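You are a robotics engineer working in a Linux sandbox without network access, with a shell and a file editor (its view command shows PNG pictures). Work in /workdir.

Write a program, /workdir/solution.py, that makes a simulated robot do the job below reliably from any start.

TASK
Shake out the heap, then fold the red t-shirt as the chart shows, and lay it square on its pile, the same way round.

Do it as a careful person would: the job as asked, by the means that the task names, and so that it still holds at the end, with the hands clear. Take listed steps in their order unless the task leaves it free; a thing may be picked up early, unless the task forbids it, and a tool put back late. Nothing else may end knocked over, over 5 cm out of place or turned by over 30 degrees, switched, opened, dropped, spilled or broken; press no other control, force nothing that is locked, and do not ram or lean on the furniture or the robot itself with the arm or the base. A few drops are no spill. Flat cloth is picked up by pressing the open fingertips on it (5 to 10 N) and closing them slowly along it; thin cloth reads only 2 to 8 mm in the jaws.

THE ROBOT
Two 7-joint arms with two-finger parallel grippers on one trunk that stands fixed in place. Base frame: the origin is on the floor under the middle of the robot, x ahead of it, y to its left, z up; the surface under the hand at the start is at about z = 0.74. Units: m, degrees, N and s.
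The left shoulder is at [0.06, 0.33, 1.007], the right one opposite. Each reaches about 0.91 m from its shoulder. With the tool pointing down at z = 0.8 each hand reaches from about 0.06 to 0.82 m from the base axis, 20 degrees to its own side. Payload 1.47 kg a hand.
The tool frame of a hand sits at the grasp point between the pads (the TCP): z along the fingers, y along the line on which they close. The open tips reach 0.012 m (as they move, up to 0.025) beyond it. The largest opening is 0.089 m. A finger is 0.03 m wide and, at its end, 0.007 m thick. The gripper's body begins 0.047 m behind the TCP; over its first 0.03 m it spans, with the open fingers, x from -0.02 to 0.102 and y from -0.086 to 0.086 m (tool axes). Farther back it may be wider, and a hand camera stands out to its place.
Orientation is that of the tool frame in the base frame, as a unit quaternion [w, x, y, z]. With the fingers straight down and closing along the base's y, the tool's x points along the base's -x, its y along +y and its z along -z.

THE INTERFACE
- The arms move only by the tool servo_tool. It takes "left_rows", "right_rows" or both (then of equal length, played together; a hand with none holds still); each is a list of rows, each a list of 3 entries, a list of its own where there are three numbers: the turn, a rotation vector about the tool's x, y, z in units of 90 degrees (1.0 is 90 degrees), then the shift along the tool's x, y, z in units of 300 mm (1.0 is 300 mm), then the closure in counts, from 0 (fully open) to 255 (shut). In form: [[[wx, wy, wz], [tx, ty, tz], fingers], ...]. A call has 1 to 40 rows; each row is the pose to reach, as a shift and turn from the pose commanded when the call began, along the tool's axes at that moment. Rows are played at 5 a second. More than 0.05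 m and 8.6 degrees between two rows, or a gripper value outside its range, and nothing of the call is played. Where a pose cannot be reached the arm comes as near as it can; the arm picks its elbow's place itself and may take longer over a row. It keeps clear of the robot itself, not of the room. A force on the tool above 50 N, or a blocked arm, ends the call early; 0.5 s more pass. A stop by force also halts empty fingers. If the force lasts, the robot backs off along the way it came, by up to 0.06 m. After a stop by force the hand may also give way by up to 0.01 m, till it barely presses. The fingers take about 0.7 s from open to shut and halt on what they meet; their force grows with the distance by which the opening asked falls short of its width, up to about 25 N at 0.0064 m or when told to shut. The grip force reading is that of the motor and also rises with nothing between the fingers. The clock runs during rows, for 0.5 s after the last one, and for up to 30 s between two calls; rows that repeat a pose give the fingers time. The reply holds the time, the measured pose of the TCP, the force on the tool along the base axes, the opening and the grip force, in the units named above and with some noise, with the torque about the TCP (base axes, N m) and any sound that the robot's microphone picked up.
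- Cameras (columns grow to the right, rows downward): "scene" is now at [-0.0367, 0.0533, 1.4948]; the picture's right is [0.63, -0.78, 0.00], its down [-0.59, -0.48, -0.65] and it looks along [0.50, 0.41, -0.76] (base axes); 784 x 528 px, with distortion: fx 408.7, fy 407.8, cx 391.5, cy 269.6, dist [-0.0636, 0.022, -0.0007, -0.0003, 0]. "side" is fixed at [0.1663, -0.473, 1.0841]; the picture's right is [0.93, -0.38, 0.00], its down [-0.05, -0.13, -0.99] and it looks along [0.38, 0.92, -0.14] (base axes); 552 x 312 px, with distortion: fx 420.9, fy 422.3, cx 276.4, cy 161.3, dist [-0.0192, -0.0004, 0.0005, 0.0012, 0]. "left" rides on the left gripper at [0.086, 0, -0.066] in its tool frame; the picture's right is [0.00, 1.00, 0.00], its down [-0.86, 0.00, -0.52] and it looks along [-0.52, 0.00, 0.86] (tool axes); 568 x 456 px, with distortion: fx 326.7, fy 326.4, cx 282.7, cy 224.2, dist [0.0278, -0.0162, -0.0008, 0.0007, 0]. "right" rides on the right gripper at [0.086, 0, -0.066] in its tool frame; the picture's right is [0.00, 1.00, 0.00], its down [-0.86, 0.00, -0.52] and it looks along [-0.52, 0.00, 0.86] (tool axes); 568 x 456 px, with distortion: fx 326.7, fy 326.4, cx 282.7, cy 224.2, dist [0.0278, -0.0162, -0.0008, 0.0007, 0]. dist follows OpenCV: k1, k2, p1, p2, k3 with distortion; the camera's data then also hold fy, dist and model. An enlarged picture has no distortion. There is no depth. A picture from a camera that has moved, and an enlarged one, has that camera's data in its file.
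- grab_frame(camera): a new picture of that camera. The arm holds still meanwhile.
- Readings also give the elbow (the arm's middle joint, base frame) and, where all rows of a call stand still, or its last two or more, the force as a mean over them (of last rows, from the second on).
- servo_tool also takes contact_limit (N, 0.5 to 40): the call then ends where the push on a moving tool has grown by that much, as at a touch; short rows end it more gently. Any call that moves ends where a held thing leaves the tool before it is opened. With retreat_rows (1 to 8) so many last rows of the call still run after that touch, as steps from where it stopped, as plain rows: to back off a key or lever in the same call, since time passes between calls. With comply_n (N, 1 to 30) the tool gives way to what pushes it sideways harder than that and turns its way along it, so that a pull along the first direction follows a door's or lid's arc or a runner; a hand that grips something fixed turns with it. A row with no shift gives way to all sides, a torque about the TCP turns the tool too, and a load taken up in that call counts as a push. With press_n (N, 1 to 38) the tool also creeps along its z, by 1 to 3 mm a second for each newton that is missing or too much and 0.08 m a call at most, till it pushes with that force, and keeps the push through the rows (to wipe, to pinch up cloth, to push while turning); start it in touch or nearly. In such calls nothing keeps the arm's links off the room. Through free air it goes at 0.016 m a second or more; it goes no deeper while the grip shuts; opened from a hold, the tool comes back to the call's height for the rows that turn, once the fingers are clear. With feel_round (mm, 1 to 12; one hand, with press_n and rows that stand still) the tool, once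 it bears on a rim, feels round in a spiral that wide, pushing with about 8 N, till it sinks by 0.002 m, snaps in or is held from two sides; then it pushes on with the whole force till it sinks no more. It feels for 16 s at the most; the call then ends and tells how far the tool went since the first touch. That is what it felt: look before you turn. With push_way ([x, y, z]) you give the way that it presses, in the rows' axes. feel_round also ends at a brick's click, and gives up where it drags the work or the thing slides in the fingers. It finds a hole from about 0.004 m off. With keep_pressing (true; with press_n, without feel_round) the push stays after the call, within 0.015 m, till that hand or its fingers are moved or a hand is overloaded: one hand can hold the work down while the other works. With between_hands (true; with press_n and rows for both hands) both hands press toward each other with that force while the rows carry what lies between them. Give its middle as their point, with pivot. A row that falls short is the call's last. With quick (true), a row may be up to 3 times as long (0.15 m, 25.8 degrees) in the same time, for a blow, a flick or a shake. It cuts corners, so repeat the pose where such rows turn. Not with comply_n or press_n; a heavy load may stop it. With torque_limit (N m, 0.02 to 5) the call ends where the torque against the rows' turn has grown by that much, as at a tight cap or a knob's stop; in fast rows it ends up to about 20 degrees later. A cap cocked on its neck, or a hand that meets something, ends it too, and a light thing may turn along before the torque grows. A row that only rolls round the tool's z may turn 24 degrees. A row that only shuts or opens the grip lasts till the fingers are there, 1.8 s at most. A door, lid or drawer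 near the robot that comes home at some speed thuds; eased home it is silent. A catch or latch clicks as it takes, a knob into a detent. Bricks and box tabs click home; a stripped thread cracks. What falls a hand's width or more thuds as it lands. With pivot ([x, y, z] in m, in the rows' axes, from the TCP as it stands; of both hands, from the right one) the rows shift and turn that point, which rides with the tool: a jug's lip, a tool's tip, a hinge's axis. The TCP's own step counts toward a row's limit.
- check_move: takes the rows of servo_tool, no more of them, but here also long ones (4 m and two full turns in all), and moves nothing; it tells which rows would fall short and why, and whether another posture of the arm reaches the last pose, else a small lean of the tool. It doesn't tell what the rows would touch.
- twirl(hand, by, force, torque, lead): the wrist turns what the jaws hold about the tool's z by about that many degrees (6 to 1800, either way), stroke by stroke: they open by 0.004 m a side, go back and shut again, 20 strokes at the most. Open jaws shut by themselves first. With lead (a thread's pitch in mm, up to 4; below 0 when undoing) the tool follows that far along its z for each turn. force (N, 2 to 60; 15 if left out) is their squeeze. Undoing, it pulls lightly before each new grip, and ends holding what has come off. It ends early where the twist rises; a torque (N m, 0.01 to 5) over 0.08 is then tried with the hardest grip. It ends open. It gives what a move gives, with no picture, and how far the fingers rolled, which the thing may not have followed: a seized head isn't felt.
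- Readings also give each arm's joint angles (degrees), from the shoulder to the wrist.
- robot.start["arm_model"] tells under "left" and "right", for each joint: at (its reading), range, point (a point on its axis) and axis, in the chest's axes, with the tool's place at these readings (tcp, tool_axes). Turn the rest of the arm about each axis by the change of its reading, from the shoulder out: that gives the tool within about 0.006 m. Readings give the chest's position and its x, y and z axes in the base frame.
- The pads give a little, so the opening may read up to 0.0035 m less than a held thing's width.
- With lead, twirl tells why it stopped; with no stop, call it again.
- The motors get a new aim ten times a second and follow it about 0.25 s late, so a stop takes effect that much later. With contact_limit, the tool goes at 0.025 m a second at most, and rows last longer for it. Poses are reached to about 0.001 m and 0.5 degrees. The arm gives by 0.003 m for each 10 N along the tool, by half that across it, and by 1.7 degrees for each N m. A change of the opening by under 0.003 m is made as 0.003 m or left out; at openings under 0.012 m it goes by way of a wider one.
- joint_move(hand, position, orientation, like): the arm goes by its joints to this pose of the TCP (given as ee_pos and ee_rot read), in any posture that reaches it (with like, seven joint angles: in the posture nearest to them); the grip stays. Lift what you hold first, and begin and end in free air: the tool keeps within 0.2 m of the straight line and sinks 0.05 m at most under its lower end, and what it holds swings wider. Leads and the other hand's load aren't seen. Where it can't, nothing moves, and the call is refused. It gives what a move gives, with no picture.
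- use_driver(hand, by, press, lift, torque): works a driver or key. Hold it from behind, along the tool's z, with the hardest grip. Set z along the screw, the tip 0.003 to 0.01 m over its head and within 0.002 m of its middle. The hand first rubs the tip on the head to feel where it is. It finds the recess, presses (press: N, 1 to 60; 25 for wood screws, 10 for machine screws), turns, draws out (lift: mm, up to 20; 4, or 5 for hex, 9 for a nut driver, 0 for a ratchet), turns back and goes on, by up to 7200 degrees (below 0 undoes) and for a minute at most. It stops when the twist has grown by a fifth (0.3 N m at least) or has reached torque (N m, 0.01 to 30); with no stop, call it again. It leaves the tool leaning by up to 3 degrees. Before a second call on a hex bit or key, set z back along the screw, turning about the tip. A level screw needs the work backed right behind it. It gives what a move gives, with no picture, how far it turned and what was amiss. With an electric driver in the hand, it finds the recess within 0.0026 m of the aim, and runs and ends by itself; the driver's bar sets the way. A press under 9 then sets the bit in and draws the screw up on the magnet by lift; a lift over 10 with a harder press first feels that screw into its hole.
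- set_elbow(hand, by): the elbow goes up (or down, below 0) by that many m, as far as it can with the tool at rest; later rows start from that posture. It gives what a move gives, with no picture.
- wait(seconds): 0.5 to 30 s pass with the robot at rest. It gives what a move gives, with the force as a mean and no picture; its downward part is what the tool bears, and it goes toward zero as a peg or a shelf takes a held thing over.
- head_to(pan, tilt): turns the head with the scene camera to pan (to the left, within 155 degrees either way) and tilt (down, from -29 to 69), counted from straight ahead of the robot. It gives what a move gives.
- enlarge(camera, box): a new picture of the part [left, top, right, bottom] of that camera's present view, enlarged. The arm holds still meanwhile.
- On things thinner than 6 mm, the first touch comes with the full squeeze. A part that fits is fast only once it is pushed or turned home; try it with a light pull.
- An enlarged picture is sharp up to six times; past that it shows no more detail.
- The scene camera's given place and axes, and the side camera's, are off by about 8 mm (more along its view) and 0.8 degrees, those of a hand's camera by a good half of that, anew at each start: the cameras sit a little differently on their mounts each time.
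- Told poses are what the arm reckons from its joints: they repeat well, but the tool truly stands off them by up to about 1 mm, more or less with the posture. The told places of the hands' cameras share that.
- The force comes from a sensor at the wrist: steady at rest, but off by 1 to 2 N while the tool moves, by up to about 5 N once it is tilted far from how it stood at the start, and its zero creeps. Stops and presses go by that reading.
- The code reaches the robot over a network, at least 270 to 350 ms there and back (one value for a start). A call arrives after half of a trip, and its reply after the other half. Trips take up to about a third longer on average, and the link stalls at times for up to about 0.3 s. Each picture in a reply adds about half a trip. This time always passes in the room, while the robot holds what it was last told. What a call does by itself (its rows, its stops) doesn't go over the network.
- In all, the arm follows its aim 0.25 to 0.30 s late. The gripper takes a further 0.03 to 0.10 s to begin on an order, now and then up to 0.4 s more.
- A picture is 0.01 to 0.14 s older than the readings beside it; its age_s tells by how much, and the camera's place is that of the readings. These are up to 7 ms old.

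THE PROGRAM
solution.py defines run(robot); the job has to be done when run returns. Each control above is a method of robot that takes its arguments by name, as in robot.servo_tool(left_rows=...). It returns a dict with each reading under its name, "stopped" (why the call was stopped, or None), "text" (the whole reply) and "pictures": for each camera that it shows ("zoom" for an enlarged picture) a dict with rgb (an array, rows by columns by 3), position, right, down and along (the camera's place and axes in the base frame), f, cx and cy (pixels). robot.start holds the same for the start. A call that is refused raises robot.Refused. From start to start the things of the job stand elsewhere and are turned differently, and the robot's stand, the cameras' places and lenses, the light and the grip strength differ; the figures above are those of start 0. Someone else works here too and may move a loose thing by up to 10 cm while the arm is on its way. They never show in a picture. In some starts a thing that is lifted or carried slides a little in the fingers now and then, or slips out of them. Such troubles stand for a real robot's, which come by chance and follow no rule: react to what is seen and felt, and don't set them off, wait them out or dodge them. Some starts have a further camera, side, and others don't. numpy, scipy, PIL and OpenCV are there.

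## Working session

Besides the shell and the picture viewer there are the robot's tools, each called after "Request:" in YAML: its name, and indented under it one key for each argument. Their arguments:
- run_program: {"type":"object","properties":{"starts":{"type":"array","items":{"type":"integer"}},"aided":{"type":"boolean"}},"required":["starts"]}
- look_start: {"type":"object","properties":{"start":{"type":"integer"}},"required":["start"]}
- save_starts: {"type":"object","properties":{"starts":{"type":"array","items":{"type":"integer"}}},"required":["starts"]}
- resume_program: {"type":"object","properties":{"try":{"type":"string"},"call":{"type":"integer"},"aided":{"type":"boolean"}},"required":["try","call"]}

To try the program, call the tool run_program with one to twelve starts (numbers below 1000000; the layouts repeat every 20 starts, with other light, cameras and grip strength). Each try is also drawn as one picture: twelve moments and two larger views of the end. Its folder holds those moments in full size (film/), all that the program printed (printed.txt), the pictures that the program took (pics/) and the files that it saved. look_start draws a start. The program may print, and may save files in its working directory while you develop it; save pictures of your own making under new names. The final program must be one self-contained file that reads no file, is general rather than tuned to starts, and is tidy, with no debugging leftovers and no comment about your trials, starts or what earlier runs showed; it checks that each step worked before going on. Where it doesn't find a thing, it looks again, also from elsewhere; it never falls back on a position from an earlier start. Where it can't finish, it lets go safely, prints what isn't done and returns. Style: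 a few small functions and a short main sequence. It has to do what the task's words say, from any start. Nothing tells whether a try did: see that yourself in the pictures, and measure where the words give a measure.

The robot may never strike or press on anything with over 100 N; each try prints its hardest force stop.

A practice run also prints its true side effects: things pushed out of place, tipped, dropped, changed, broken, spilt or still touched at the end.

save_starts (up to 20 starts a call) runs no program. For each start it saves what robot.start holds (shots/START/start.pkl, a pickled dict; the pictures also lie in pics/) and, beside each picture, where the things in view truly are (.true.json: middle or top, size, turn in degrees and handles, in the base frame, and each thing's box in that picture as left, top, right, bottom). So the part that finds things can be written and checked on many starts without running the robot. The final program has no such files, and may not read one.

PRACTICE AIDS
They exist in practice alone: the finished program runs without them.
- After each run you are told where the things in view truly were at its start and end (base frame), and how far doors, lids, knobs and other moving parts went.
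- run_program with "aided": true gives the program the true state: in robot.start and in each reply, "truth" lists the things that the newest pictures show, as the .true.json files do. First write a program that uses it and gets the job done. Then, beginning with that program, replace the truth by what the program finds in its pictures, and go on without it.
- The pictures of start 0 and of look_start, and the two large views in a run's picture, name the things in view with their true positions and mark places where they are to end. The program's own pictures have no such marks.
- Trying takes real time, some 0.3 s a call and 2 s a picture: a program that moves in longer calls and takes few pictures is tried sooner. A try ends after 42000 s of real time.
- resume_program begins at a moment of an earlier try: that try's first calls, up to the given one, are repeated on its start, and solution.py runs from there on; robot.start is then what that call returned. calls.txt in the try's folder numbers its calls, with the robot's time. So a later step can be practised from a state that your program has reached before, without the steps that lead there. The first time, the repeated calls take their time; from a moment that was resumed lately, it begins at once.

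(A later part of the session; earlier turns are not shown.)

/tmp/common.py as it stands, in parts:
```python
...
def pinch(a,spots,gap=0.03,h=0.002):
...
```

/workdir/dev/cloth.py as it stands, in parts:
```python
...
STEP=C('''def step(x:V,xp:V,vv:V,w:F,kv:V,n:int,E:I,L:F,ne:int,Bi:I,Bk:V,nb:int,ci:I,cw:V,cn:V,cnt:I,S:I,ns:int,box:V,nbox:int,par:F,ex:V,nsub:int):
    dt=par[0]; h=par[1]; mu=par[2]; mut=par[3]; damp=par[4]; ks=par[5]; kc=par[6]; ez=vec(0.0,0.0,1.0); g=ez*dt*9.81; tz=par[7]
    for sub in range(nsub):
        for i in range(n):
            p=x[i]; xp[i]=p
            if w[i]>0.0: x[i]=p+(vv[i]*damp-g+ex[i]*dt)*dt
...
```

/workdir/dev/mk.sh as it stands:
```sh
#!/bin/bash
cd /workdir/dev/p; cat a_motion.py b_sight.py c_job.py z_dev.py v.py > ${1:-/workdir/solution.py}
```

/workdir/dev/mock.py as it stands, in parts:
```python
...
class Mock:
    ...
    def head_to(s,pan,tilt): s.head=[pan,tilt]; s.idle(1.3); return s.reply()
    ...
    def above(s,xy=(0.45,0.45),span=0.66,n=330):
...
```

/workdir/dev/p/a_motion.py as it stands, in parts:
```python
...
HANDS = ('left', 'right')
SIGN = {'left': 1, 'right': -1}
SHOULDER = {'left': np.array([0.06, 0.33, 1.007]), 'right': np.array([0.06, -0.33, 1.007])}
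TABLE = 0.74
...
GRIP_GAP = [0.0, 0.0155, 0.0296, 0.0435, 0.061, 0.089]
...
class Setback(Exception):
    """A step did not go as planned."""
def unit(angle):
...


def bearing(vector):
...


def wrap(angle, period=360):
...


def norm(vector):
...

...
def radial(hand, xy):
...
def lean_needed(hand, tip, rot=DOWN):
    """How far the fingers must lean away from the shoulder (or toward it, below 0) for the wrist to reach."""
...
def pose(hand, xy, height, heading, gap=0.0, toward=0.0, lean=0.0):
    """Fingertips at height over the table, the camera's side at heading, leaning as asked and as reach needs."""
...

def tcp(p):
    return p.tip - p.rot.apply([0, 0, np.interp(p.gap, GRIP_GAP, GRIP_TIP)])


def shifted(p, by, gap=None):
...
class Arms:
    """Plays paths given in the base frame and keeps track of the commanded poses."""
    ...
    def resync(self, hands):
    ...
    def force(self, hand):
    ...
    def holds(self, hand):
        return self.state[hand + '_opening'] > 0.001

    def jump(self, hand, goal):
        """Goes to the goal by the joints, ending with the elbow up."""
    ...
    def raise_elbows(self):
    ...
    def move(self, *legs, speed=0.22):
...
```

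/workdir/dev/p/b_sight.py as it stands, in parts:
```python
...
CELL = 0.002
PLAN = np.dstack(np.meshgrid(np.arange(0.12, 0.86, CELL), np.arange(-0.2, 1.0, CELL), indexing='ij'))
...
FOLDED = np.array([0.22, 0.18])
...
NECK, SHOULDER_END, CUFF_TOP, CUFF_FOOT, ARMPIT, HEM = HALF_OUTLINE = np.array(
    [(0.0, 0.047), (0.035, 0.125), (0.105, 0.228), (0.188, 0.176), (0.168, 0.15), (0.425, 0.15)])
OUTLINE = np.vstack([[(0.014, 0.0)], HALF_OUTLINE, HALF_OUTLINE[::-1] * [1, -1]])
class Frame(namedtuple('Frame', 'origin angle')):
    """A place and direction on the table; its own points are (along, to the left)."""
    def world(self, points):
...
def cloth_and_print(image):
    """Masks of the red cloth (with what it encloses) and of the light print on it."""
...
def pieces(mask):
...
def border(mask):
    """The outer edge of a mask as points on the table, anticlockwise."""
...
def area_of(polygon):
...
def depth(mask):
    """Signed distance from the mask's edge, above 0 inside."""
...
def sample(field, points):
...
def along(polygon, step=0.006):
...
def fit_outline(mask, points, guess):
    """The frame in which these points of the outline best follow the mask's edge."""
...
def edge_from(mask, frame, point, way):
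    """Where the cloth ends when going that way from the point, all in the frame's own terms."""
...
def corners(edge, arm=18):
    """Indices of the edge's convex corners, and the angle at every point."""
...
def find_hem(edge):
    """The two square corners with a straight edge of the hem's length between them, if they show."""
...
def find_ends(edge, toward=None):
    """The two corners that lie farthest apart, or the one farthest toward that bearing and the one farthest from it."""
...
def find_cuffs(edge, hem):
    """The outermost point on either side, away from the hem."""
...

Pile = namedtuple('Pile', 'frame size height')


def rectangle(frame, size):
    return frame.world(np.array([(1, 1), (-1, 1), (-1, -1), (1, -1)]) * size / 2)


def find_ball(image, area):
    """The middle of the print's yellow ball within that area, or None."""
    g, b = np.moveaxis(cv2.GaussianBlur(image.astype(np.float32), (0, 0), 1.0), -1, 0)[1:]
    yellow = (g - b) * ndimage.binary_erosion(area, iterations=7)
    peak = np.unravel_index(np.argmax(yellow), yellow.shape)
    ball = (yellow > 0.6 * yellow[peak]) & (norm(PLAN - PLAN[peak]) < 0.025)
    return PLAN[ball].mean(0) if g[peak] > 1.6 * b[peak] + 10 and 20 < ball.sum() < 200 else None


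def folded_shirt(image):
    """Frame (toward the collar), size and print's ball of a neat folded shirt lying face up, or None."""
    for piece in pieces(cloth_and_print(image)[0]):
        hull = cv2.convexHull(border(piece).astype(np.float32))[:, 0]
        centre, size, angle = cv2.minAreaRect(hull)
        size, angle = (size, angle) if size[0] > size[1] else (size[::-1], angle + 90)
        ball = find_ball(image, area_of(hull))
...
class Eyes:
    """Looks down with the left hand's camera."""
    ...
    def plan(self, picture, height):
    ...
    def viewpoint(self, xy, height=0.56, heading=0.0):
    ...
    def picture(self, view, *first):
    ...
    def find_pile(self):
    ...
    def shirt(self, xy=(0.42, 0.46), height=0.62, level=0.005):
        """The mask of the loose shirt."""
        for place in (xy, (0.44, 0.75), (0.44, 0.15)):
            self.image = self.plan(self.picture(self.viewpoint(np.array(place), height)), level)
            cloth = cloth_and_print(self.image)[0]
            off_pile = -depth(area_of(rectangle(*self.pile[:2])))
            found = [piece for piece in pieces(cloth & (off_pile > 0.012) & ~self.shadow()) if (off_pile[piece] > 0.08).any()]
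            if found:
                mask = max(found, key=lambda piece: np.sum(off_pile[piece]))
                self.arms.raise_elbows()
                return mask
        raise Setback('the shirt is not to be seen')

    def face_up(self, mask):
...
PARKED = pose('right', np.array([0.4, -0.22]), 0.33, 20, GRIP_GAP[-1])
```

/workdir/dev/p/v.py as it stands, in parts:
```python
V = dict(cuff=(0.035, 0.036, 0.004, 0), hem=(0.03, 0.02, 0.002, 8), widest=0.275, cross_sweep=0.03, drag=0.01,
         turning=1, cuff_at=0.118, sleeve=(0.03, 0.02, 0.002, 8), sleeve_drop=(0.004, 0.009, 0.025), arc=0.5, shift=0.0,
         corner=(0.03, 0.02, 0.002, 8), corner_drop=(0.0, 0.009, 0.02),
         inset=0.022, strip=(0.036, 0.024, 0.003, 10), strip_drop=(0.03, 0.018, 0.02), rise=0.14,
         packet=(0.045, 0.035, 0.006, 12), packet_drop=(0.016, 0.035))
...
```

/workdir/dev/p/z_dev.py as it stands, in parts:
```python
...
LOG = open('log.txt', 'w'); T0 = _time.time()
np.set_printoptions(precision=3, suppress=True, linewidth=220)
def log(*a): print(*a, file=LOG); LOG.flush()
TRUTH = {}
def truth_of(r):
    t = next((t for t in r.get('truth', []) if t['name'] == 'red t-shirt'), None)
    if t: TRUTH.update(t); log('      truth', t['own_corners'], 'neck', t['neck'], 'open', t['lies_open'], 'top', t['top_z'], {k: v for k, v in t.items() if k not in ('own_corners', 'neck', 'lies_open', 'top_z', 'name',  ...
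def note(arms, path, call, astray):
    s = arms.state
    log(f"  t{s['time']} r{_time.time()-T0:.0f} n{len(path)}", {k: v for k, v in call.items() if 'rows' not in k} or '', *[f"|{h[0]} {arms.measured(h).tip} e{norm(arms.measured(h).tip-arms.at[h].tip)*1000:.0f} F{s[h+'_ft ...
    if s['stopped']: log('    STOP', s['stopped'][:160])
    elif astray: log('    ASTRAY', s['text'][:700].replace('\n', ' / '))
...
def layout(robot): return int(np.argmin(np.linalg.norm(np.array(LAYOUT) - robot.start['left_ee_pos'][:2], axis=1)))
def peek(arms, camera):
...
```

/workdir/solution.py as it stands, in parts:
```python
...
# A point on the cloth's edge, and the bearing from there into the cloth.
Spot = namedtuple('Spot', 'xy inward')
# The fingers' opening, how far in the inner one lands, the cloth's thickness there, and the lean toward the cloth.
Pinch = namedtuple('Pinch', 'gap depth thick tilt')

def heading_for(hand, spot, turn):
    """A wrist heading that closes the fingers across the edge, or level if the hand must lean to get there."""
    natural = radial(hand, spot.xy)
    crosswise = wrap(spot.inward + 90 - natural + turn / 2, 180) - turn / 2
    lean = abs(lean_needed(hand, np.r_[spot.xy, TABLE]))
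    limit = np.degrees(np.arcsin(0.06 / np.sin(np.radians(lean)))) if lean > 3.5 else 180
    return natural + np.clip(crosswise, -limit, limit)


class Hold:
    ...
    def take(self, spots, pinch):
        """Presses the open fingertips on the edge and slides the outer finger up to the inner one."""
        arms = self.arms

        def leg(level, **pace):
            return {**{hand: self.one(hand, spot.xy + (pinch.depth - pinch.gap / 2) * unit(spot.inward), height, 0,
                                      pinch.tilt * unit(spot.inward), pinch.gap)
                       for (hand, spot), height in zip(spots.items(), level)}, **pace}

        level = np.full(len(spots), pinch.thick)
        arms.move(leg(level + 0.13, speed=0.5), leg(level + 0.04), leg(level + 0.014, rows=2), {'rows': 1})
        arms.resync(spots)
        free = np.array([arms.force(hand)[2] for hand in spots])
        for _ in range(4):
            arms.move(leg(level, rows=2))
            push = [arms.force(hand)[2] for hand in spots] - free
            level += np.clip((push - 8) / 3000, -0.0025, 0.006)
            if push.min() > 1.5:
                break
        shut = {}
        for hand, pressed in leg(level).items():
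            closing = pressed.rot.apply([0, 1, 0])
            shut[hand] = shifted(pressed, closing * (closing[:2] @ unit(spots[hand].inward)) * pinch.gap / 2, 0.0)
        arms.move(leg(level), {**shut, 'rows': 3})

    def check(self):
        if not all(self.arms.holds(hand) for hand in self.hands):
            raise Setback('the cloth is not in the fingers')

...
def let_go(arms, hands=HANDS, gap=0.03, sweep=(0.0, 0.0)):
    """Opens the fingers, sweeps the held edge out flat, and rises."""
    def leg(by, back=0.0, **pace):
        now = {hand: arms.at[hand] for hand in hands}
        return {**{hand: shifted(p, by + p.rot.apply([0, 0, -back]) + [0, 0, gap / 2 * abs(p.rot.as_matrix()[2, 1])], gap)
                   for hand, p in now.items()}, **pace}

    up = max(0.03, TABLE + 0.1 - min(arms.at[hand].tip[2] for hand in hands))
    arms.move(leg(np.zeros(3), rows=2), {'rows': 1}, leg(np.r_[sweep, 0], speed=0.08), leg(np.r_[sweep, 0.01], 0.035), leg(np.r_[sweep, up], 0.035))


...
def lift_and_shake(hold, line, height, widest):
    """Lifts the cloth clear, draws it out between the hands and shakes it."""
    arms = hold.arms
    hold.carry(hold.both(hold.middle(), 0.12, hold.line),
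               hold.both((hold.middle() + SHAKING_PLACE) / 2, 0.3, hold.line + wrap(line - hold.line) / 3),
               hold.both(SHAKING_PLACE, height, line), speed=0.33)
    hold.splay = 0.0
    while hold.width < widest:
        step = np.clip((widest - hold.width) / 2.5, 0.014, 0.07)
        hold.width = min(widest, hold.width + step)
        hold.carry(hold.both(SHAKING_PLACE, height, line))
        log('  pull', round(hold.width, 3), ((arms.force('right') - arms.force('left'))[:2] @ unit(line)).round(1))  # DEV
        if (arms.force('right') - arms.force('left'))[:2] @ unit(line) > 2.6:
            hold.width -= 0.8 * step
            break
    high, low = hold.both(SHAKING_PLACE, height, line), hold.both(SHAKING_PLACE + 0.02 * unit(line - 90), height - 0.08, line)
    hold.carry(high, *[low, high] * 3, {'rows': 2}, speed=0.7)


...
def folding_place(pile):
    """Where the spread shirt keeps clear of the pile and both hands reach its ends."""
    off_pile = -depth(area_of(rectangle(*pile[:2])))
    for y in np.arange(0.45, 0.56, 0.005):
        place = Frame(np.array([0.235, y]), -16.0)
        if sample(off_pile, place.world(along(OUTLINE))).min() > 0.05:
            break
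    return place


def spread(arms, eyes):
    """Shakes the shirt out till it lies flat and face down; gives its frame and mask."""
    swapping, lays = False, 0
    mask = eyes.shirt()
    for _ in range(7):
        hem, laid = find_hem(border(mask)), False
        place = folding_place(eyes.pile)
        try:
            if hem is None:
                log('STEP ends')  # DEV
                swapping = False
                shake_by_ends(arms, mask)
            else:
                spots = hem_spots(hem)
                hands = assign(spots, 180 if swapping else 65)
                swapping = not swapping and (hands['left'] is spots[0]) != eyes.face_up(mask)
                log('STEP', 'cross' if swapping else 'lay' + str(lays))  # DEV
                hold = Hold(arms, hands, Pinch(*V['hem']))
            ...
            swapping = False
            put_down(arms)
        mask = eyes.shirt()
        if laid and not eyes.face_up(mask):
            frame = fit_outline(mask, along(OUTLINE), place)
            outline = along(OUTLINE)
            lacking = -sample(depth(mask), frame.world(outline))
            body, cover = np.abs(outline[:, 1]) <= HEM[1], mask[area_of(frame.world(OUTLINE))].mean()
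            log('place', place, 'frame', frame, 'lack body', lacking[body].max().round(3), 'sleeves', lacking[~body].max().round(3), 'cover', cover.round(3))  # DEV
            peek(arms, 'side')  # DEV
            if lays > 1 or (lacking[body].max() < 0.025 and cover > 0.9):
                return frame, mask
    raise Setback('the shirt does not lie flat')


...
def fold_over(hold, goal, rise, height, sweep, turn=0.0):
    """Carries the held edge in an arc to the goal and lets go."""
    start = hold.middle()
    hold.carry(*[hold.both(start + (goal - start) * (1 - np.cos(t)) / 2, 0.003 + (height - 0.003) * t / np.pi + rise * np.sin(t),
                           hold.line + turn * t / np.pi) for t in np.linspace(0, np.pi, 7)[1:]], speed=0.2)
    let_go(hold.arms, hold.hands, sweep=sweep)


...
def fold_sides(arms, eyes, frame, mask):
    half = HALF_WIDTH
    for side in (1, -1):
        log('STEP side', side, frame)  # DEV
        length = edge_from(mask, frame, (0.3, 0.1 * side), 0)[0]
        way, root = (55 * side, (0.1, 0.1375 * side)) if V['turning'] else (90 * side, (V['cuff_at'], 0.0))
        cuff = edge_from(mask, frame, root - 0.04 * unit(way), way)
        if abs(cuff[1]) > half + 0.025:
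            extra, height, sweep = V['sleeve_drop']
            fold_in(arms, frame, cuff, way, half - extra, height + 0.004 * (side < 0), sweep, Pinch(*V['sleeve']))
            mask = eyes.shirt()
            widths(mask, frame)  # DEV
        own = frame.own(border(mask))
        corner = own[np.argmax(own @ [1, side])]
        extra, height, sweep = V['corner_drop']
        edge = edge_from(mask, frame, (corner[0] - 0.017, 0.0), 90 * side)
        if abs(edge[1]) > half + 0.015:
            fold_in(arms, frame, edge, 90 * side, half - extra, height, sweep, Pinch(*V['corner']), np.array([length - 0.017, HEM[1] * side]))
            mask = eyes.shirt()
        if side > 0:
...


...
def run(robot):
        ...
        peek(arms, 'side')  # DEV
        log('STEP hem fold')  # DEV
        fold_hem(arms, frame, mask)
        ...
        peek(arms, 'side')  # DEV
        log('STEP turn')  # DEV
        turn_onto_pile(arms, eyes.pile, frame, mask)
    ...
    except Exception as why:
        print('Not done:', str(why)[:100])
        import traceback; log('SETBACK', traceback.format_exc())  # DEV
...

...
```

View /workdir/dev/m1.png

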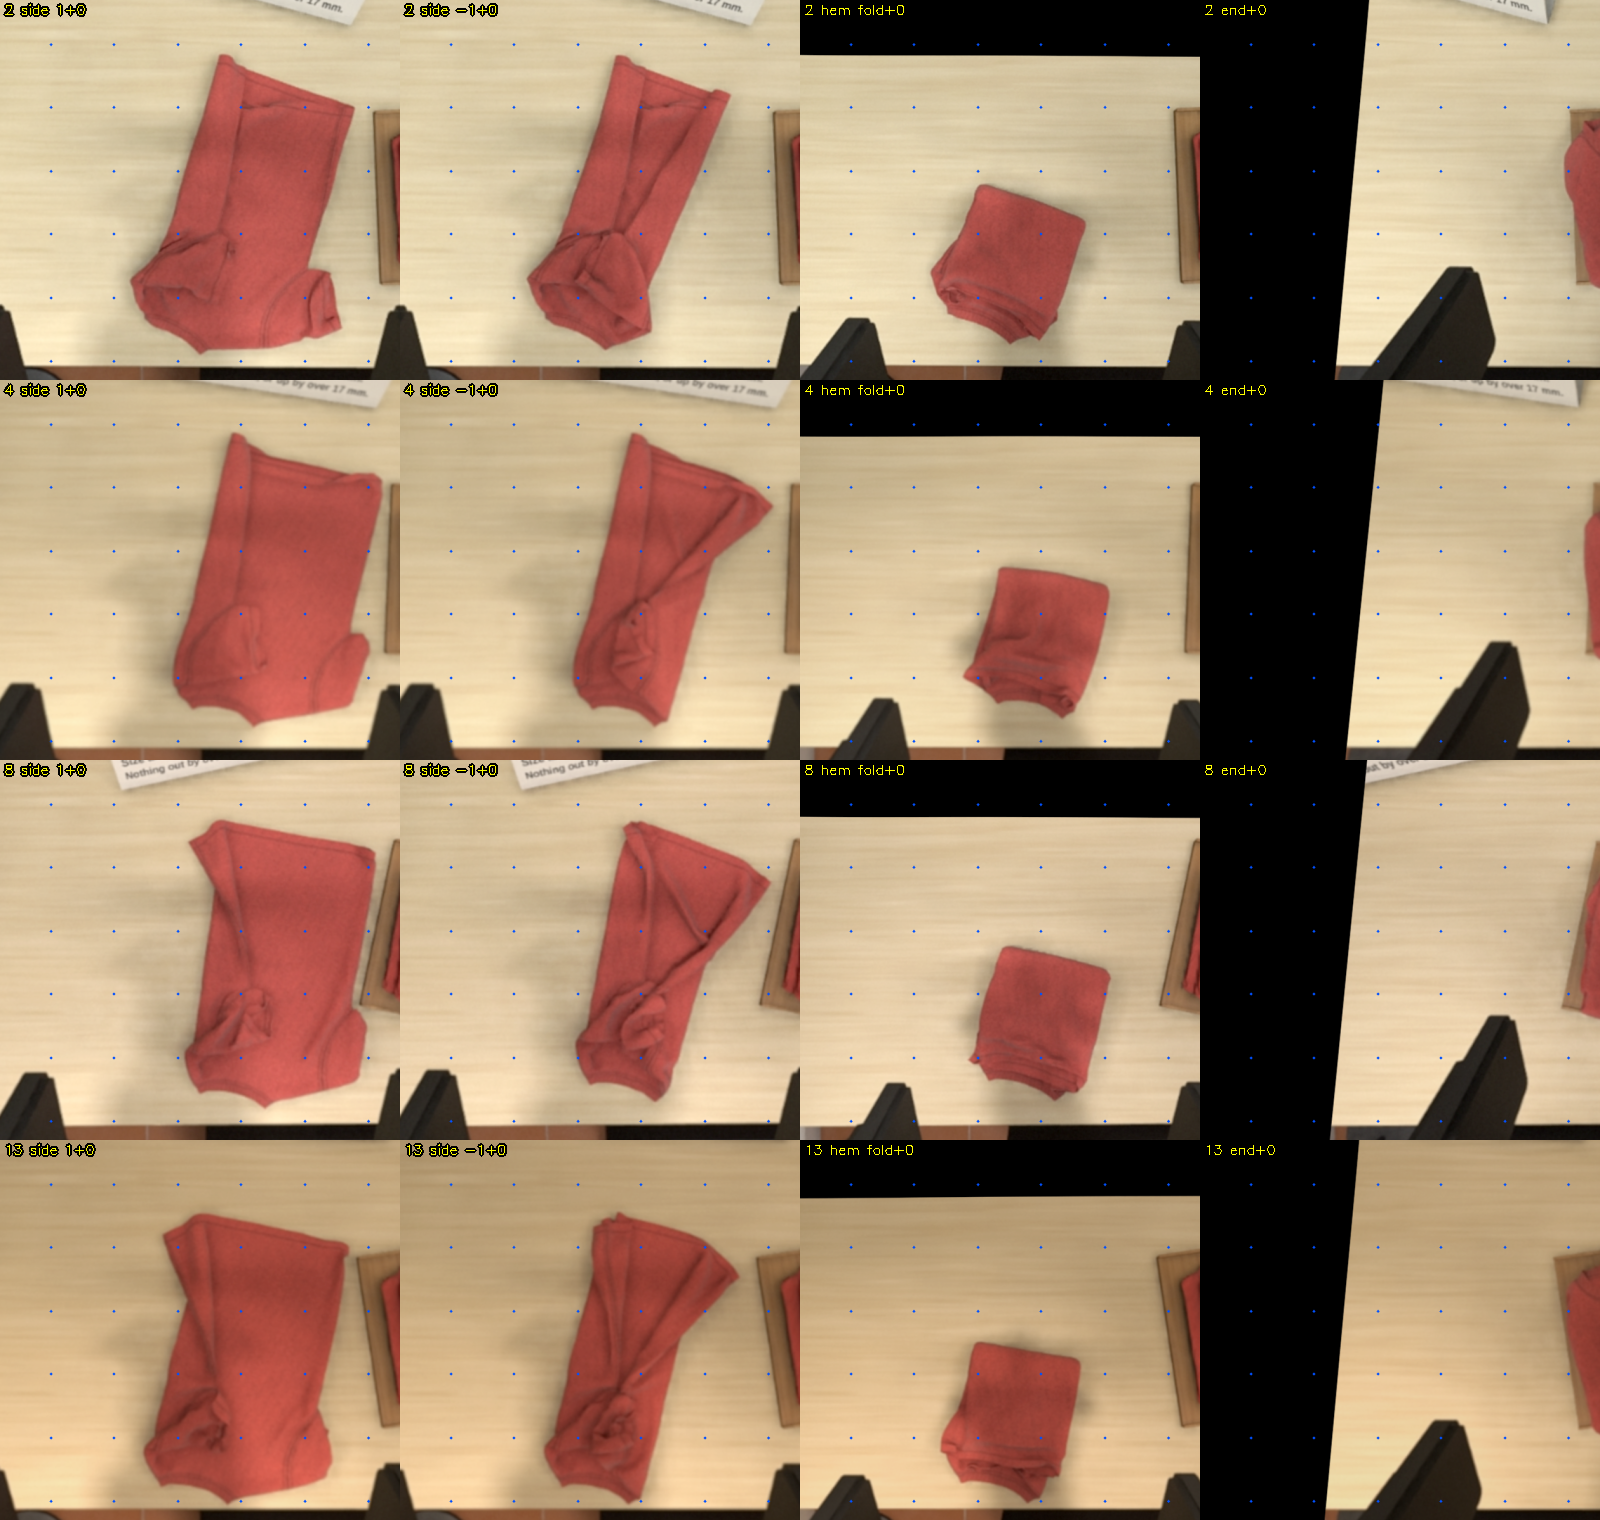

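```bash
cd /workdir/dev; mkdir -p old/p3b; cp p/*.py old/p3b/; python3 - <<'E'
import re
s=open('p/a_motion.py').read()
s=s.replace('''def tcp(p):''','''def above(hand, x, y, height, gap=0.0, lean=0.0):
    """An easy pose for the arm over that point, leaning to the left if asked."""
    xy = np.array([x, y])
    return pose(hand, xy, height, radial(hand, xy), gap, 90, lean)


def tcp(p):''')
s=s.replace('''        return self.state[hand + '_opening'] > 0.001
''','''        return self.at[hand].gap == 0 and 0.001 < self.state[hand + '_opening'] < 0.028
''')
s+='''
    def feel_down(self, poses):
        """Lowers the hands from these poses in small steps till each bears on something; gives poses that press with about 8 N."""
        free = {hand: self.force(hand)[2] for hand in poses}
        for _ in range(16):
            self.move({**poses, 'rows': 2})
            push = {hand: self.force(hand)[2] - free[hand] for hand in poses}
            poses = {hand: shifted(p, [0, 0, np.clip((push[hand] - 8) / 3000, -0.0025, 0.006)]) for hand, p in poses.items()}
            if min(push.values()) > 1.5:
                return poses
        raise Setback('nothing is felt under the fingers')
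'''
open('p/a_motion.py','w').write(s)

s=open('p/b_sight.py').read()
s=s.replace('''Pile = namedtuple('Pile', 'frame size height')


def rectangle(frame, size):
    return frame.world(np.array([(1, 1), (-1, 1), (-1, -1), (1, -1)]) * size / 2)
''','''def rectangle(frame, size):
    return frame.world(np.array([(1, 1), (-1, 1), (-1, -1), (1, -1)]) * size / 2)


def square_up(mask, angle):
    """Middle frame and size of the smallest rectangle, lying about that way, that holds all but the mask's fringes."""
    def box(frame):
        low, high = np.percentile(frame.own(PLAN[mask]), [1, 99], axis=0)
        return Frame(frame.world((low + high) / 2), frame.angle), (high - low) / 0.98

    return min((box(Frame(np.zeros(2), angle + turn)) for turn in np.arange(-10, 10.1, 0.5)), key=lambda found: np.prod(found[1]))


class Pile(namedtuple('Pile', 'frame size height')):
    """The top shirt of the pile; the frame points to its collar."""

    def clearance(self):
        return -depth(area_of(rectangle(self.frame, self.size)))
''')
s=s.replace('''        """The mask of the loose shirt."""
        for place''','''        """The mask of the loose shirt on the table."""
        off_pile = self.pile.clearance()
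        for place''')
s=s.replace('''            off_pile = -depth(area_of(rectangle(*self.pile[:2])))
''','')
s=s.replace('''                mask = max(found, key=lambda piece: np.sum(off_pile[piece]))
                self.arms.raise_elbows()
                return mask
''','''                self.arms.raise_elbows()
                return max(found, key=lambda piece: np.sum(off_pile[piece]))
''')
open('p/b_sight.py','w').write(s)
E
cat > p/c_job.py <<'E'


# ---------------------------------------------------------------- handling cloth

# A point on the cloth's edge, and the bearing from there into the cloth.
Spot = namedtuple('Spot', 'xy inward')
# The fingers' opening, how far in the inner one lands, the cloth's thickness there, and the lean toward the cloth.
Pinch = namedtuple('Pinch', 'gap depth thick tilt')
END_PINCH = Pinch(0.035, 0.036, 0.004, 0)
EDGE_PINCH = Pinch(0.03, 0.02, 0.002, 8)
STRIP_PINCH = Pinch(0.036, 0.024, 0.003, 10)
PACKET_PINCH = Pinch(0.045, 0.035, 0.006, 12)
# Paths (x, y, height) along which one hand draws the hanging shirt out on the table.
TRAIL = {'left': ((0.4, 0.66, 0.55), (0.4, 0.66, 0.46), (0.43, 0.5, 0.22), (0.46, 0.32, 0.03)),
         'right': ((0.42, 0.38, 0.5), (0.42, 0.44, 0.42), (0.44, 0.42, 0.25), (0.52, 0.3, 0.03))}
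ASIDE = {'left': above('left', 0.3, 0.72, 0.35, GRIP_GAP[-1]), 'right': PARKED}


def heading_for(hand, spot, turn):
    """A wrist heading that closes the fingers across the edge, or level if the hand must lean to get there."""
    natural = radial(hand, spot.xy)
    crosswise = wrap(spot.inward + 90 - natural + turn / 2, 180) - turn / 2
    lean = abs(lean_needed(hand, np.r_[spot.xy, TABLE]))
    limit = np.degrees(np.arcsin(0.06 / np.sin(np.radians(lean)))) if lean > 3.5 else 180
    return natural + np.clip(crosswise, -limit, limit)


class Hold:
    """Cloth pinched by one hand or both; line is the bearing from right hand to left, to_line the one it will get."""

    def __init__(self, arms, spots, pinch, to_line=None):
        self.arms, self.hands = arms, list(spots)
        self.width, self.line = self.span([spot.xy for spot in spots.values()])
        turn = 0.0 if to_line is None else wrap(to_line - self.line)
        self.heading = {hand: heading_for(hand, spot, turn) for hand, spot in spots.items()}
        self.splay = 13.0 * (0 < self.width < 0.22)
        self.take(spots, pinch)
        missed = {hand: spot for hand, spot in spots.items() if not arms.holds(hand)}
        if missed:
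            log('MISSED', list(missed), pinch)  # DEV
            self.take(missed, pinch._replace(gap=pinch.gap + 0.01, depth=pinch.depth + 0.012))
        self.width = self.span([arms.at[hand].tip[:2] for hand in self.hands])[0]
        self.check()

    @staticmethod
    def span(points):
        return norm(points[0] - points[-1]), bearing(points[0] - points[-1])

    def one(self, hand, xy, height, turn=0.0, lean=(0.0, 0.0), gap=0.0):
        lean = np.asarray(lean) - SIGN[hand] * self.splay * unit(self.line + turn)
        return pose(hand, xy, height, self.heading[hand] + turn, gap, bearing(lean), norm(lean))

    def both(self, middle, height, line):
        """A leg that brings the middle of the held edge there."""
        return {hand: self.one(hand, middle + SIGN[hand] * self.width / 2 * unit(line), height, wrap(line - self.line))
                for hand in self.hands}

    def middle(self):
        return np.mean([self.arms.at[hand].tip[:2] for hand in self.hands], 0)

    def take(self, spots, pinch):
        """Presses the open fingertips on the edge and slides the outer finger up to the inner one."""
        def over(height):
            return {hand: self.one(hand, spot.xy + (pinch.depth - pinch.gap / 2) * unit(spot.inward), pinch.thick + height, 0,
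                                   pinch.tilt * unit(spot.inward), pinch.gap) for hand, spot in spots.items()}

        self.arms.move({**over(0.13), 'speed': 0.5}, over(0.04), {**over(0.014), 'rows': 2}, {'rows': 1})
        self.arms.resync(spots)
        pressed, shut = self.arms.feel_down(over(0.0)), {}
        for hand, p in pressed.items():
            closing = p.rot.apply([0, 1, 0])
            shut[hand] = shifted(p, closing * (closing[:2] @ unit(spots[hand].inward)) * pinch.gap / 2, 0.0)
        self.arms.move(pressed, {**shut, 'rows': 3})

    def check(self):
        if not all(self.arms.holds(hand) for hand in self.hands):
            raise Setback('the cloth is not in the fingers')

    def carry(self, *legs, speed=0.22):
        self.arms.move(*legs, speed=speed)
        test_slip(self)  # DEV
        self.check()


def let_go(arms, hands=HANDS, gap=0.03, sweep=(0.0, 0.0)):
    """Opens the fingers, sweeps the held edge out flat, and rises."""
    def leg(by, back=0.0, **pace):
        now = {hand: arms.at[hand] for hand in hands}
        return {**{hand: shifted(p, by + p.rot.apply([0, 0, -back]) + [0, 0, gap / 2 * abs(p.rot.as_matrix()[2, 1])], gap)
                   for hand, p in now.items()}, **pace}

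    up = max(0.03, TABLE + 0.1 - min(arms.at[hand].tip[2] for hand in hands))
    arms.move(leg(np.zeros(3), rows=2), {'rows': 1}, leg(np.r_[sweep, 0], speed=0.08), leg(np.r_[sweep, 0.01], 0.035), leg(np.r_[sweep, up], 0.035))


def trail_out(arms, hand):
    """Lifts the held cloth clear with one hand, shakes it and draws it out along the table."""
    tip = arms.at[hand].tip
    high, low, *rest = [{hand: above(hand, *point)} for point in TRAIL[hand]]
    arms.move({hand: above(hand, *tip[:2], max(0.3, tip[2] - TABLE))}, high, *[{**low, 'speed': 0.7}, {**high, 'speed': 0.7}] * 3,
              {'rows': 2}, low, *rest, speed=0.3)
    let_go(arms, [hand], gap=0.05)


def put_down(arms):
    """Lets go safely; cloth that still hangs from a hand is first laid on the table."""
    for _ in range(2):
        try:
            arms.resync(HANDS)
            low = [hand for hand in HANDS if arms.at[hand].tip[2] < TABLE + 0.1]
            if low:
                let_go(arms, low, gap=0.05)
            carrier = next(filter(arms.holds, HANDS), None)
            if carrier:
                other = HANDS[carrier == 'left']
                arms.move({other: shifted(arms.at[other], 0, 0.06), 'rows': 2}, {'rows': 2}, {other: ASIDE[other]}, speed=0.35)
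                trail_out(arms, carrier)
            return
        except (Setback, arms.robot.Refused):
            log('put_down failed')  # DEV
            continue


# ---------------------------------------------------------------- shaking out and spreading

SHAKING_PLACE = np.array([0.42, 0.4])
CUFF_TRACK = Frame(np.array([0.29, 0.49]), -12.0)


def assign(spots):
    """Gives two spots to the hands: to the left one that which lies farther to the left and ahead."""
    return dict(zip(HANDS, sorted(spots, key=lambda spot: -spot.xy @ unit(65))))


def end_spots(mask, ends):
    return [Spot(end, bearing(PLAN[mask & (norm(PLAN - end) < 0.04)].mean(0) - end)) for end in ends]


def hem_spots(hem):
    frame = Frame(hem[0], bearing(hem[1] - hem[0]))
    return [Spot(frame.world((s, 0.002)), frame.angle + 90) for s in (0.02, norm(hem[1] - hem[0]) - 0.02)]


def within_reach(spots, pile):
    places = np.array([spot.xy for spot in spots.values()])
    reach = norm(places - [SHOULDER[hand][:2] for hand in spots])
    return ((len(places) == 1 or norm(places[0] - places[1]) > 0.13) and 0.22 < reach.min() and reach.max() < 0.84
            and 0.2 < places[:, 0].min() and places[:, 0].max() < 0.73 and sample(pile.clearance(), places).min() > 0.055)


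def lift_and_shake(arms, spots, pinch, line, height, widest):
    """Lifts the cloth clear, draws it out between the hands and shakes it."""
    hold = Hold(arms, spots, pinch, line)
    hold.carry(hold.both(hold.middle(), 0.12, hold.line),
               hold.both((hold.middle() + SHAKING_PLACE) / 2, 0.3, hold.line + wrap(line - hold.line) / 3),
               hold.both(SHAKING_PLACE, height, line), speed=0.33)
    hold.splay = 0.0
    while hold.width < widest:
        step = np.clip((widest - hold.width) / 2.5, 0.014, 0.07)
        hold.width = min(widest, hold.width + step)
        hold.carry(hold.both(SHAKING_PLACE, height, line))
        log('  pull', round(hold.width, 3), ((arms.force('right') - arms.force('left'))[:2] @ unit(line)).round(1))  # DEV
        if (arms.force('right') - arms.force('left'))[:2] @ unit(line) > 2.6:
            hold.width -= 0.8 * step
            break
    high, low = hold.both(SHAKING_PLACE, height, line), hold.both(SHAKING_PLACE + 0.02 * unit(line - 90), height - 0.08, line)
    hold.carry(high, *[low, high] * 3, {'rows': 2}, speed=0.7)
    return hold


def shake_by_ends(arms, eyes, spots):
    """Shakes the shirt by two ends and lays it away from the robot, so that the part that hung lowest lies open."""
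    line = CUFF_TRACK.angle + 90
    hold = lift_and_shake(arms, spots, END_PINCH, line, 0.46, 0.45)
    path = (((0.0, 0.0), 0.36), ((0.0, 0.0), 0.3), ((0.17, 0.03), 0.14), ((0.27, 0.07), 0.03))
    hold.carry(*[hold.both(CUFF_TRACK.world(point), height, line) for point, height in path], speed=0.3)
    let_go(arms, gap=0.05)


def turn_round(arms, eyes, cuffs):
    """Lays the cuffs down past each other, takes each with the other hand and shakes again: the other face comes up."""
    hold = Hold(arms, cuffs, END_PINCH)
    hold.carry(hold.both(hold.middle(), 0.12, hold.line),
               {'left': above('left', 0.54, 0.6, 0.42), 'right': above('right', 0.42, 0.28, 0.42)},
               {'left': above('left', 0.6, 0.53, 0.4), 'right': above('right', 0.34, 0.38, 0.3, lean=35)},
               {'left': above('left', 0.6, 0.48, 0.2), 'right': above('right', 0.32, 0.45, 0.012, lean=35)}, speed=0.3)
    let_go(arms, ['right'], gap=0.05)
    arms.move({'right': PARKED, 'speed': 0.5}, {'left': above('left', 0.6, 0.36, 0.1)}, {'left': above('left', 0.6, 0.28, 0.012)})
    let_go(arms, ['left'], gap=0.05)
    mask = eyes.shirt()
    edge = border(mask)
    spots = dict(zip(HANDS, end_spots(mask, [edge[np.argmin(norm(edge - beyond))] for beyond in ((0.27, 0.48), (0.63, 0.23))])))
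    log('  turned', spots)  # DEV
    if not within_reach(spots, eyes.pile):
        raise Setback('the cuffs are out of reach')
    shake_by_ends(arms, eyes, spots)


def folding_place(pile):
    """Where the spread shirt keeps clear of the pile and both hands reach its ends."""
    off_pile = pile.clearance()
    places = [Frame(np.array([0.235, y]), -16.0) for y in np.arange(0.45, 0.56, 0.005)]
    return next((place for place in places if sample(off_pile, place.world(along(OUTLINE))).min() > 0.05), places[-1])


def lay_by_hem(arms, eyes, spots):
    """Shakes the shirt by its hem, lets the collar touch down and lays it away from the robot."""
    place = folding_place(eyes.pile)
    hold = lift_and_shake(arms, spots, EDGE_PINCH, place.angle + 90, 0.52, 0.275)
    back = V['drag']
    high, *rest = [hold.both(place.world((s, 0)), height, place.angle + 90)
                   for s, height in ((-back, 0.46), (-back, 0.4), (0.2, 0.19), (0.35, 0.045), (HEM[0] - EDGE_PINCH.depth, 0.0065))]
    hold.carry(high, {'rows': 2}, *rest, speed=0.25)
    let_go(arms, sweep=0.035 * unit(place.angle))


def trail(arms, eyes, spots):
    """Shakes the shirt by one end and draws it out where both hands reach it."""
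    Hold(arms, spots, END_PINCH)
    trail_out(arms, 'left')


def choose_step(eyes, mask, last, stuck):
    """The best step within reach toward a flat, face-down shirt, and the spots to hold for it."""
    edge, options = border(mask), []
    hem = find_hem(edge) if last in (shake_by_ends, turn_round, lay_by_hem) else None
    if hem is not None:
        spots, cuffs = hem_spots(hem), assign(end_spots(mask, find_cuffs(edge, hem)))
        lands_face_down = (assign(spots)['left'] is spots[0]) == eyes.face_up(mask)
        options = [(lay_by_hem, assign(spots)), (shake_by_ends, cuffs)] if lands_face_down else [(turn_round, cuffs)]
    lowest = CUFF_TRACK.angle + 180 if last in (shake_by_ends, turn_round) else None
    options.append((shake_by_ends, assign(end_spots(mask, find_ends(edge, lowest)))))
    outermost = edge[np.argsort(-norm(edge - edge.mean(0)))][::8]
    for step, spots in ([] if stuck else options) + [(trail, {'left': spot}) for spot in end_spots(mask, outermost)]:
        if within_reach(spots, eyes.pile):
            return step, spots
    raise Setback('the shirt is out of reach')


def flat_frame(mask, place, slack):
    """The shirt's frame if it lies spread out near the place, else None."""
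    outline = along(OUTLINE)
    frame = fit_outline(mask, outline, place)
    lacking = -sample(depth(mask), frame.world(outline[np.abs(outline[:, 1]) <= HEM[1]])).min()
    cover = mask[area_of(frame.world(OUTLINE))].mean()
    log('place', place, 'frame', frame, 'lack body', lacking.round(3), 'sleeves', -sample(depth(mask), frame.world(outline)).min().round(3), 'cover', cover.round(3))  # DEV
    return frame if lacking < slack and cover > 0.9 and norm(frame.origin - place.origin) < 0.05 else None


def spread(arms, eyes, tangled):
    """Shakes the shirt out till it lies flat and face down; gives its frame and mask."""
    last, stalls, lays = None, 2 * tangled, 0
    for _ in range(14):
        mask = eyes.shirt()
        if last is lay_by_hem and not eyes.face_up(mask):
            frame = flat_frame(mask, folding_place(eyes.pile), 0.02 + 0.005 * lays)
            if frame:
                return frame, mask
        step, spots = choose_step(eyes, mask, last, stalls >= 2)
        log('STEP', step.__name__ + str(_), {hand: (spot.xy, round(spot.inward)) for hand, spot in spots.items()})  # DEV
        stalls = 0 if step is trail else stalls + (step is last is shake_by_ends) / 2
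        lays += step is lay_by_hem
        try:
            step(arms, eyes, spots)
            last = step
        except Setback as why:
            log('SETBACK', why)  # DEV
            last, stalls = None, stalls + 1
            put_down(arms)
    raise Setback('the shirt does not lie flat')


# ---------------------------------------------------------------- folding

def fold_over(hold, goal, rise, height, sweep, line):
    """Carries the held edge in an arc to the goal and lets go."""
    start = hold.middle()
    hold.carry(*[hold.both(start + (goal - start) * (1 - np.cos(t)) / 2, 0.003 + (height - 0.003) * t / np.pi + rise * np.sin(t),
                           hold.line + wrap(line - hold.line) * t / np.pi) for t in np.linspace(0, np.pi, 7)[1:]], speed=0.2)
    let_go(hold.arms, hold.hands, sweep=sweep)


def fold_in(arms, frame, edge, goal, height, sweep):
    """Pinches a point on the shirt's side and folds it over, so that it comes to lie at the goal (both in the frame's terms)."""
    side = np.sign(edge[1])
    hold = Hold(arms, {'left': Spot(frame.world(edge), frame.angle - 90 * side)}, EDGE_PINCH)
    goal = frame.world(goal + [0, side * EDGE_PINCH.depth])
    log('fold_in', edge, frame.own(goal))  # DEV
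    fold_over(hold, goal, 0.01 + norm(goal - hold.middle()) / 4, height, sweep * unit(frame.angle - 90 * side), hold.line)


def fold_corner(arms, frame, mask, side, line):
    """Folds the hem's corner in if it still lies beyond the line; tells whether it did."""
    own = frame.own(border(mask))
    edge = edge_from(mask, frame, (own[np.argmax(own @ [1, side]), 0] - 0.017, 0.0), 90 * side)
    if abs(edge[1]) < line + 0.018:
        return False
    hem = edge_from(mask, frame, (0.3, 0.0), 0)[0]
    fold_in(arms, frame, edge, np.array([hem - 0.017, side * (2 * line - HEM[1])]), 0.009, 0.02)
    return True


def widths(mask, frame):  # DEV
    own = frame.own(PLAN[mask])  # DEV
    for k in (1, -1): log('   widths', k, [round(1000 * float((own[np.abs(own[:, 0] - s) < 0.003, 1] * k).max(initial=0))) for s in np.arange(0.03, 0.43, 0.03)], 'ends', own[:, 0].min().round(3), own[:, 0].max().round(3))  # DEV


def fold_sides(arms, eyes, frame, mask):
    """Folds each side in with its sleeve; the second fold makes up the width."""
    outline, line = along(OUTLINE), V['line']
    for side in (1, -1):
        log('STEP side', side, frame, 'line', line)  # DEV
        kept = outline[outline[:, 1] * side < 0.06]
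        if V['corner_first'] and fold_corner(arms, frame, mask, side, line + 0.004):
            mask = eyes.shirt()
            frame = fit_outline(mask, kept, frame)
            widths(mask, frame)  # DEV
        cuff = edge_from(mask, frame, (V['cuff_at'], 0.0), 90 * side)
        fold_in(arms, frame, cuff, np.array([cuff[0] + V['shift'], 2 * side * line - cuff[1]]), 0.011 - 0.002 * side, 0.025)
        mask = eyes.shirt()
        frame = fit_outline(mask, kept, frame)
        line = np.median([abs(edge_from(mask, frame, (s, 0.0), 90 * side)[1]) for s in np.arange(0.08, 0.22, 0.02)])
        widths(mask, frame)  # DEV
        if fold_corner(arms, frame, mask, side, line):
            mask = eyes.shirt()
            frame = fit_outline(mask, kept, frame)
            widths(mask, frame)  # DEV
        outline[:, 1] = np.minimum(outline[:, 1], line)
        line = np.clip(V['width'] - line, 0.075, 0.1)
    return frame, mask


def check_folded(mask, angle, size):
    """The middle frame of the folded shirt, which has to have about that size with nothing sticking out."""
    frame, found = square_up(mask, angle)
    out = (np.abs(frame.own(PLAN[mask])) - found / 2).max(0)
    log('folded', frame, 'size', found, 'out', out, 'fill', (mask.sum() * CELL ** 2 / np.prod(found)).round(3))  # DEV
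    if np.abs(found - size).max() > 0.04 or out.max() > 0.04:
        raise Setback('the folds are not neat')
    return frame


def hold_far_edge(arms, mask, frame, pinch):
    """Pinches the folded shirt's far edge near both its corners."""
    own = frame.own(PLAN[mask])
    right, left = np.percentile(own[own[:, 0] > own[:, 0].max() - 0.07, 1], [1, 99])
    spots = [Spot(frame.world(edge_from(mask, frame, (0.0, out), 0)), frame.angle + 180) for out in (left - 0.022, right + 0.022)]
    log('spots', [frame.own(s.xy) for s in spots])  # DEV
    return Hold(arms, dict(zip(HANDS, spots)), pinch)


def fold_hem(arms, frame, mask):
    collar = frame.own(PLAN[mask])[:, 0].min()
    hold = hold_far_edge(arms, mask, frame, STRIP_PINCH)
    at, height, sweep = V['strip_drop']
    goal = frame.world((collar + at + STRIP_PINCH.depth, frame.own(hold.middle())[1]))
    hold.splay = 22.0
    fold_over(hold, goal, 0.14, height, -sweep * unit(frame.angle), 2 * frame.angle + 180 - hold.line)


def turn_onto_pile(arms, pile, frame, mask):
    """Lifts the packet by its fold, lets the collar touch down at the pile's far edge and lays it toward the robot."""
    collar = frame.own(PLAN[mask])[:, 0].min()
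    hold = hold_far_edge(arms, mask, frame, PACKET_PINCH)
    start, inward = hold.middle(), -unit(frame.angle)
    held = frame.own(start)
    hang, line = held[0] - collar, pile.frame.angle + 180 - hold.line + frame.angle
    track = Frame(pile.frame.world((V['ahead'] - held[0], held[1])), line - 90)
    log('packet held', held, 'hang', hang, 'track', track)  # DEV

    def leg(s, height):
        return hold.both(track.world((s, 0.0)), pile.height + height, line)

    hold.carry(hold.both(start + 0.015 * inward, 0.07, hold.line), hold.both(start + 0.08 * inward, 0.19, hold.line),
               hold.both(start + 0.1 * inward, 0.31, hold.line), leg(hang + 0.01, hang + 0.055), {'rows': 2})
    peek(arms, 'side')  # DEV
    hold.carry(leg(hang + 0.01, hang + 0.005), leg(0.58 * hang, 0.78 * hang), leg(0.2 * hang, 0.38 * hang), leg(0.0, 0.035), speed=0.16)
    arms.feel_down(leg(0.0, 0.03))
    peek(arms, 'side')  # DEV
    let_go(arms, gap=0.04, sweep=-V['sweep'] * unit(track.angle))


def check_pile(eyes):
    pile = eyes.pile
    image = eyes.plan(eyes.picture(eyes.viewpoint(pile.frame.origin, 0.55)), pile.height + 0.02)
    mask = max(pieces(cloth_and_print(image)[0]), key=lambda piece: np.sum(piece & (pile.clearance() < 0)))
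    frame, size = square_up(mask, pile.frame.angle)
    own, ball = pile.frame.own(PLAN[mask]), find_ball(image, mask)
    log('on pile', pile.frame.own(frame.origin), frame.angle - pile.frame.angle, size, 'extent', own.min(0), own.max(0), 'ball', ball is not None and pile.frame.own(ball))  # DEV


def run(robot):
    V.update(variant(layout(robot))); log(V)  # DEV
    arms = Arms(robot)
    eyes = Eyes(arms)
    arms.jump('right', PARKED)
    arms.jump('left', eyes.viewpoint(np.array([0.4, 0.2]), 0.62))
    robot.head_to(pan=20, tilt=48)  # DEV
    for attempt in range(2):
        try:
            if eyes.pile is None:
                eyes.find_pile()
            frame, mask = spread(arms, eyes, attempt > 0)
            peek(arms, 'side')  # DEV
            if attempt or V['slips'] and V['slips'][0] == 'stop': return  # DEV
            frame, mask = fold_sides(arms, eyes, frame, mask)
            peek(arms, 'side')  # DEV
            log('STEP hem fold')  # DEV
            fold_hem(arms, check_folded(mask, frame.angle, (HEM[0], FOLDED[1])), mask)
            log('STEP packet')  # DEV
            eyes.find_pile()
            mask = eyes.shirt((0.36, 0.42), 0.5, 0.012)
            peek(arms, 'side')  # DEV
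            log('STEP turn')  # DEV
            turn_onto_pile(arms, eyes.pile, check_folded(mask, frame.angle, FOLDED), mask)
            log('STEP end')  # DEV
            check_pile(eyes)
            for camera in ('scene', 'side'): peek(arms, camera)  # DEV
            return
        except Exception as why:
            print('Not done:', str(why)[:100])
            import traceback; log('SETBACK', traceback.format_exc())  # DEV
            put_down(arms)
E
python3 - <<'E'
s=open('/workdir/dev/p/z_dev.py').read()
a=s.index('def truth_of'); b=s.index('def note')
s=s[:a]+'''def truth_of(r):
    t = next((t for t in r.get('truth', []) if t['name'] == 'red t-shirt'), None)
    if t: TRUTH.update(t); log('      truth', t['own_corners'], 'neck', t['neck'], 'open', t['lies_open'], 'top', t['top_z'], 'centre', t['centre'], 'corners', t.get('corners'))
    p = [(t['centre'], t['yaw']) for t in r.get('truth', []) if t['name'].startswith(('folded', 'shirt board'))]
    if p and p != TRUTH.get('pile'): TRUTH['pile'] = p; log('      truth pile', p)
'''+s[b:]
s=s.replace("def log(*a): print(*a, file=LOG); LOG.flush()","""STEP = ['', 0]
def log(*a):
    print(*a, file=LOG); LOG.flush()
    if str(a[0]).startswith('STEP'): STEP[:] = [' '.join(map(str, a[:2])), 0]""")
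s+='''def test_slip(hold):
    STEP[1] += 1
    if V['slips'] and V['slips'][0] != 'stop' and V['slips'][0][0] in STEP[0] and V['slips'][0][1] == STEP[1]:
        arms = hold.arms; hands = V['slips'].pop(0)[2]; log('TEST SLIP', hands)
        arms.move({**{h: shifted(arms.at[h], 0, 0.05) for h in hands}, 'rows': 2}, {'rows': 3}, {**{h: shifted(arms.at[h], 0, 0.0) for h in hands}, 'rows': 2})
'''
open('/workdir/dev/p/z_dev.py','w').write(s)
open('/workdir/dev/p/v.py','w').write('''V = dict(drag=0.01, line=0.082, width=0.18, cuff_at=0.118, shift=0.0, corner_first=0, strip_drop=(0.036, 0.018, 0.02), ahead=0.0, sweep=0.035, slips=[])
def variant(k):
    return {
     0: dict(),
     1: dict(corner_first=1, strip_drop=(0.036, 0.016, 0.0)),
     2: dict(shift=-0.008, drag=0.045),
     5: dict(cuff_at=0.105, strip_drop=(0.036, 0.016, 0.0), sweep=0.025),
     7: dict(corner_first=1, drag=0.045, cuff_at=0.13),
     9: dict(slips=[('shake_by_ends', 3, ['left']), 'stop']),
     11: dict(slips=[('lay_by_hem', 2, ['right']), 'stop']),
     14: dict(slips=[('turn', 1, ['right'])]),
     3: dict(),
     4: dict(corner_first=1, drag=0.045, strip_drop=(0.036, 0.016, 0.0)),
     13: dict(shift=-0.008, strip_drop=(0.036, 0.022, 0.012)),
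     6: dict(cuff_at=0.13, drag=0.045, sweep=0.025),
    }.get(k, {})
''')
E
./mk.sh; cd /workdir; (timeout 560 python3 dev/mock.py 0,200,0 > /tmp/mock0.txt 2>&1 & timeout 560 python3 dev/mock.py 1,201,0 > /tmp/mock1.txt 2>&1; wait); cat /tmp/mock0.txt /tmp/mock1.txt | cut -c1-250
```

```text
(no output)
```

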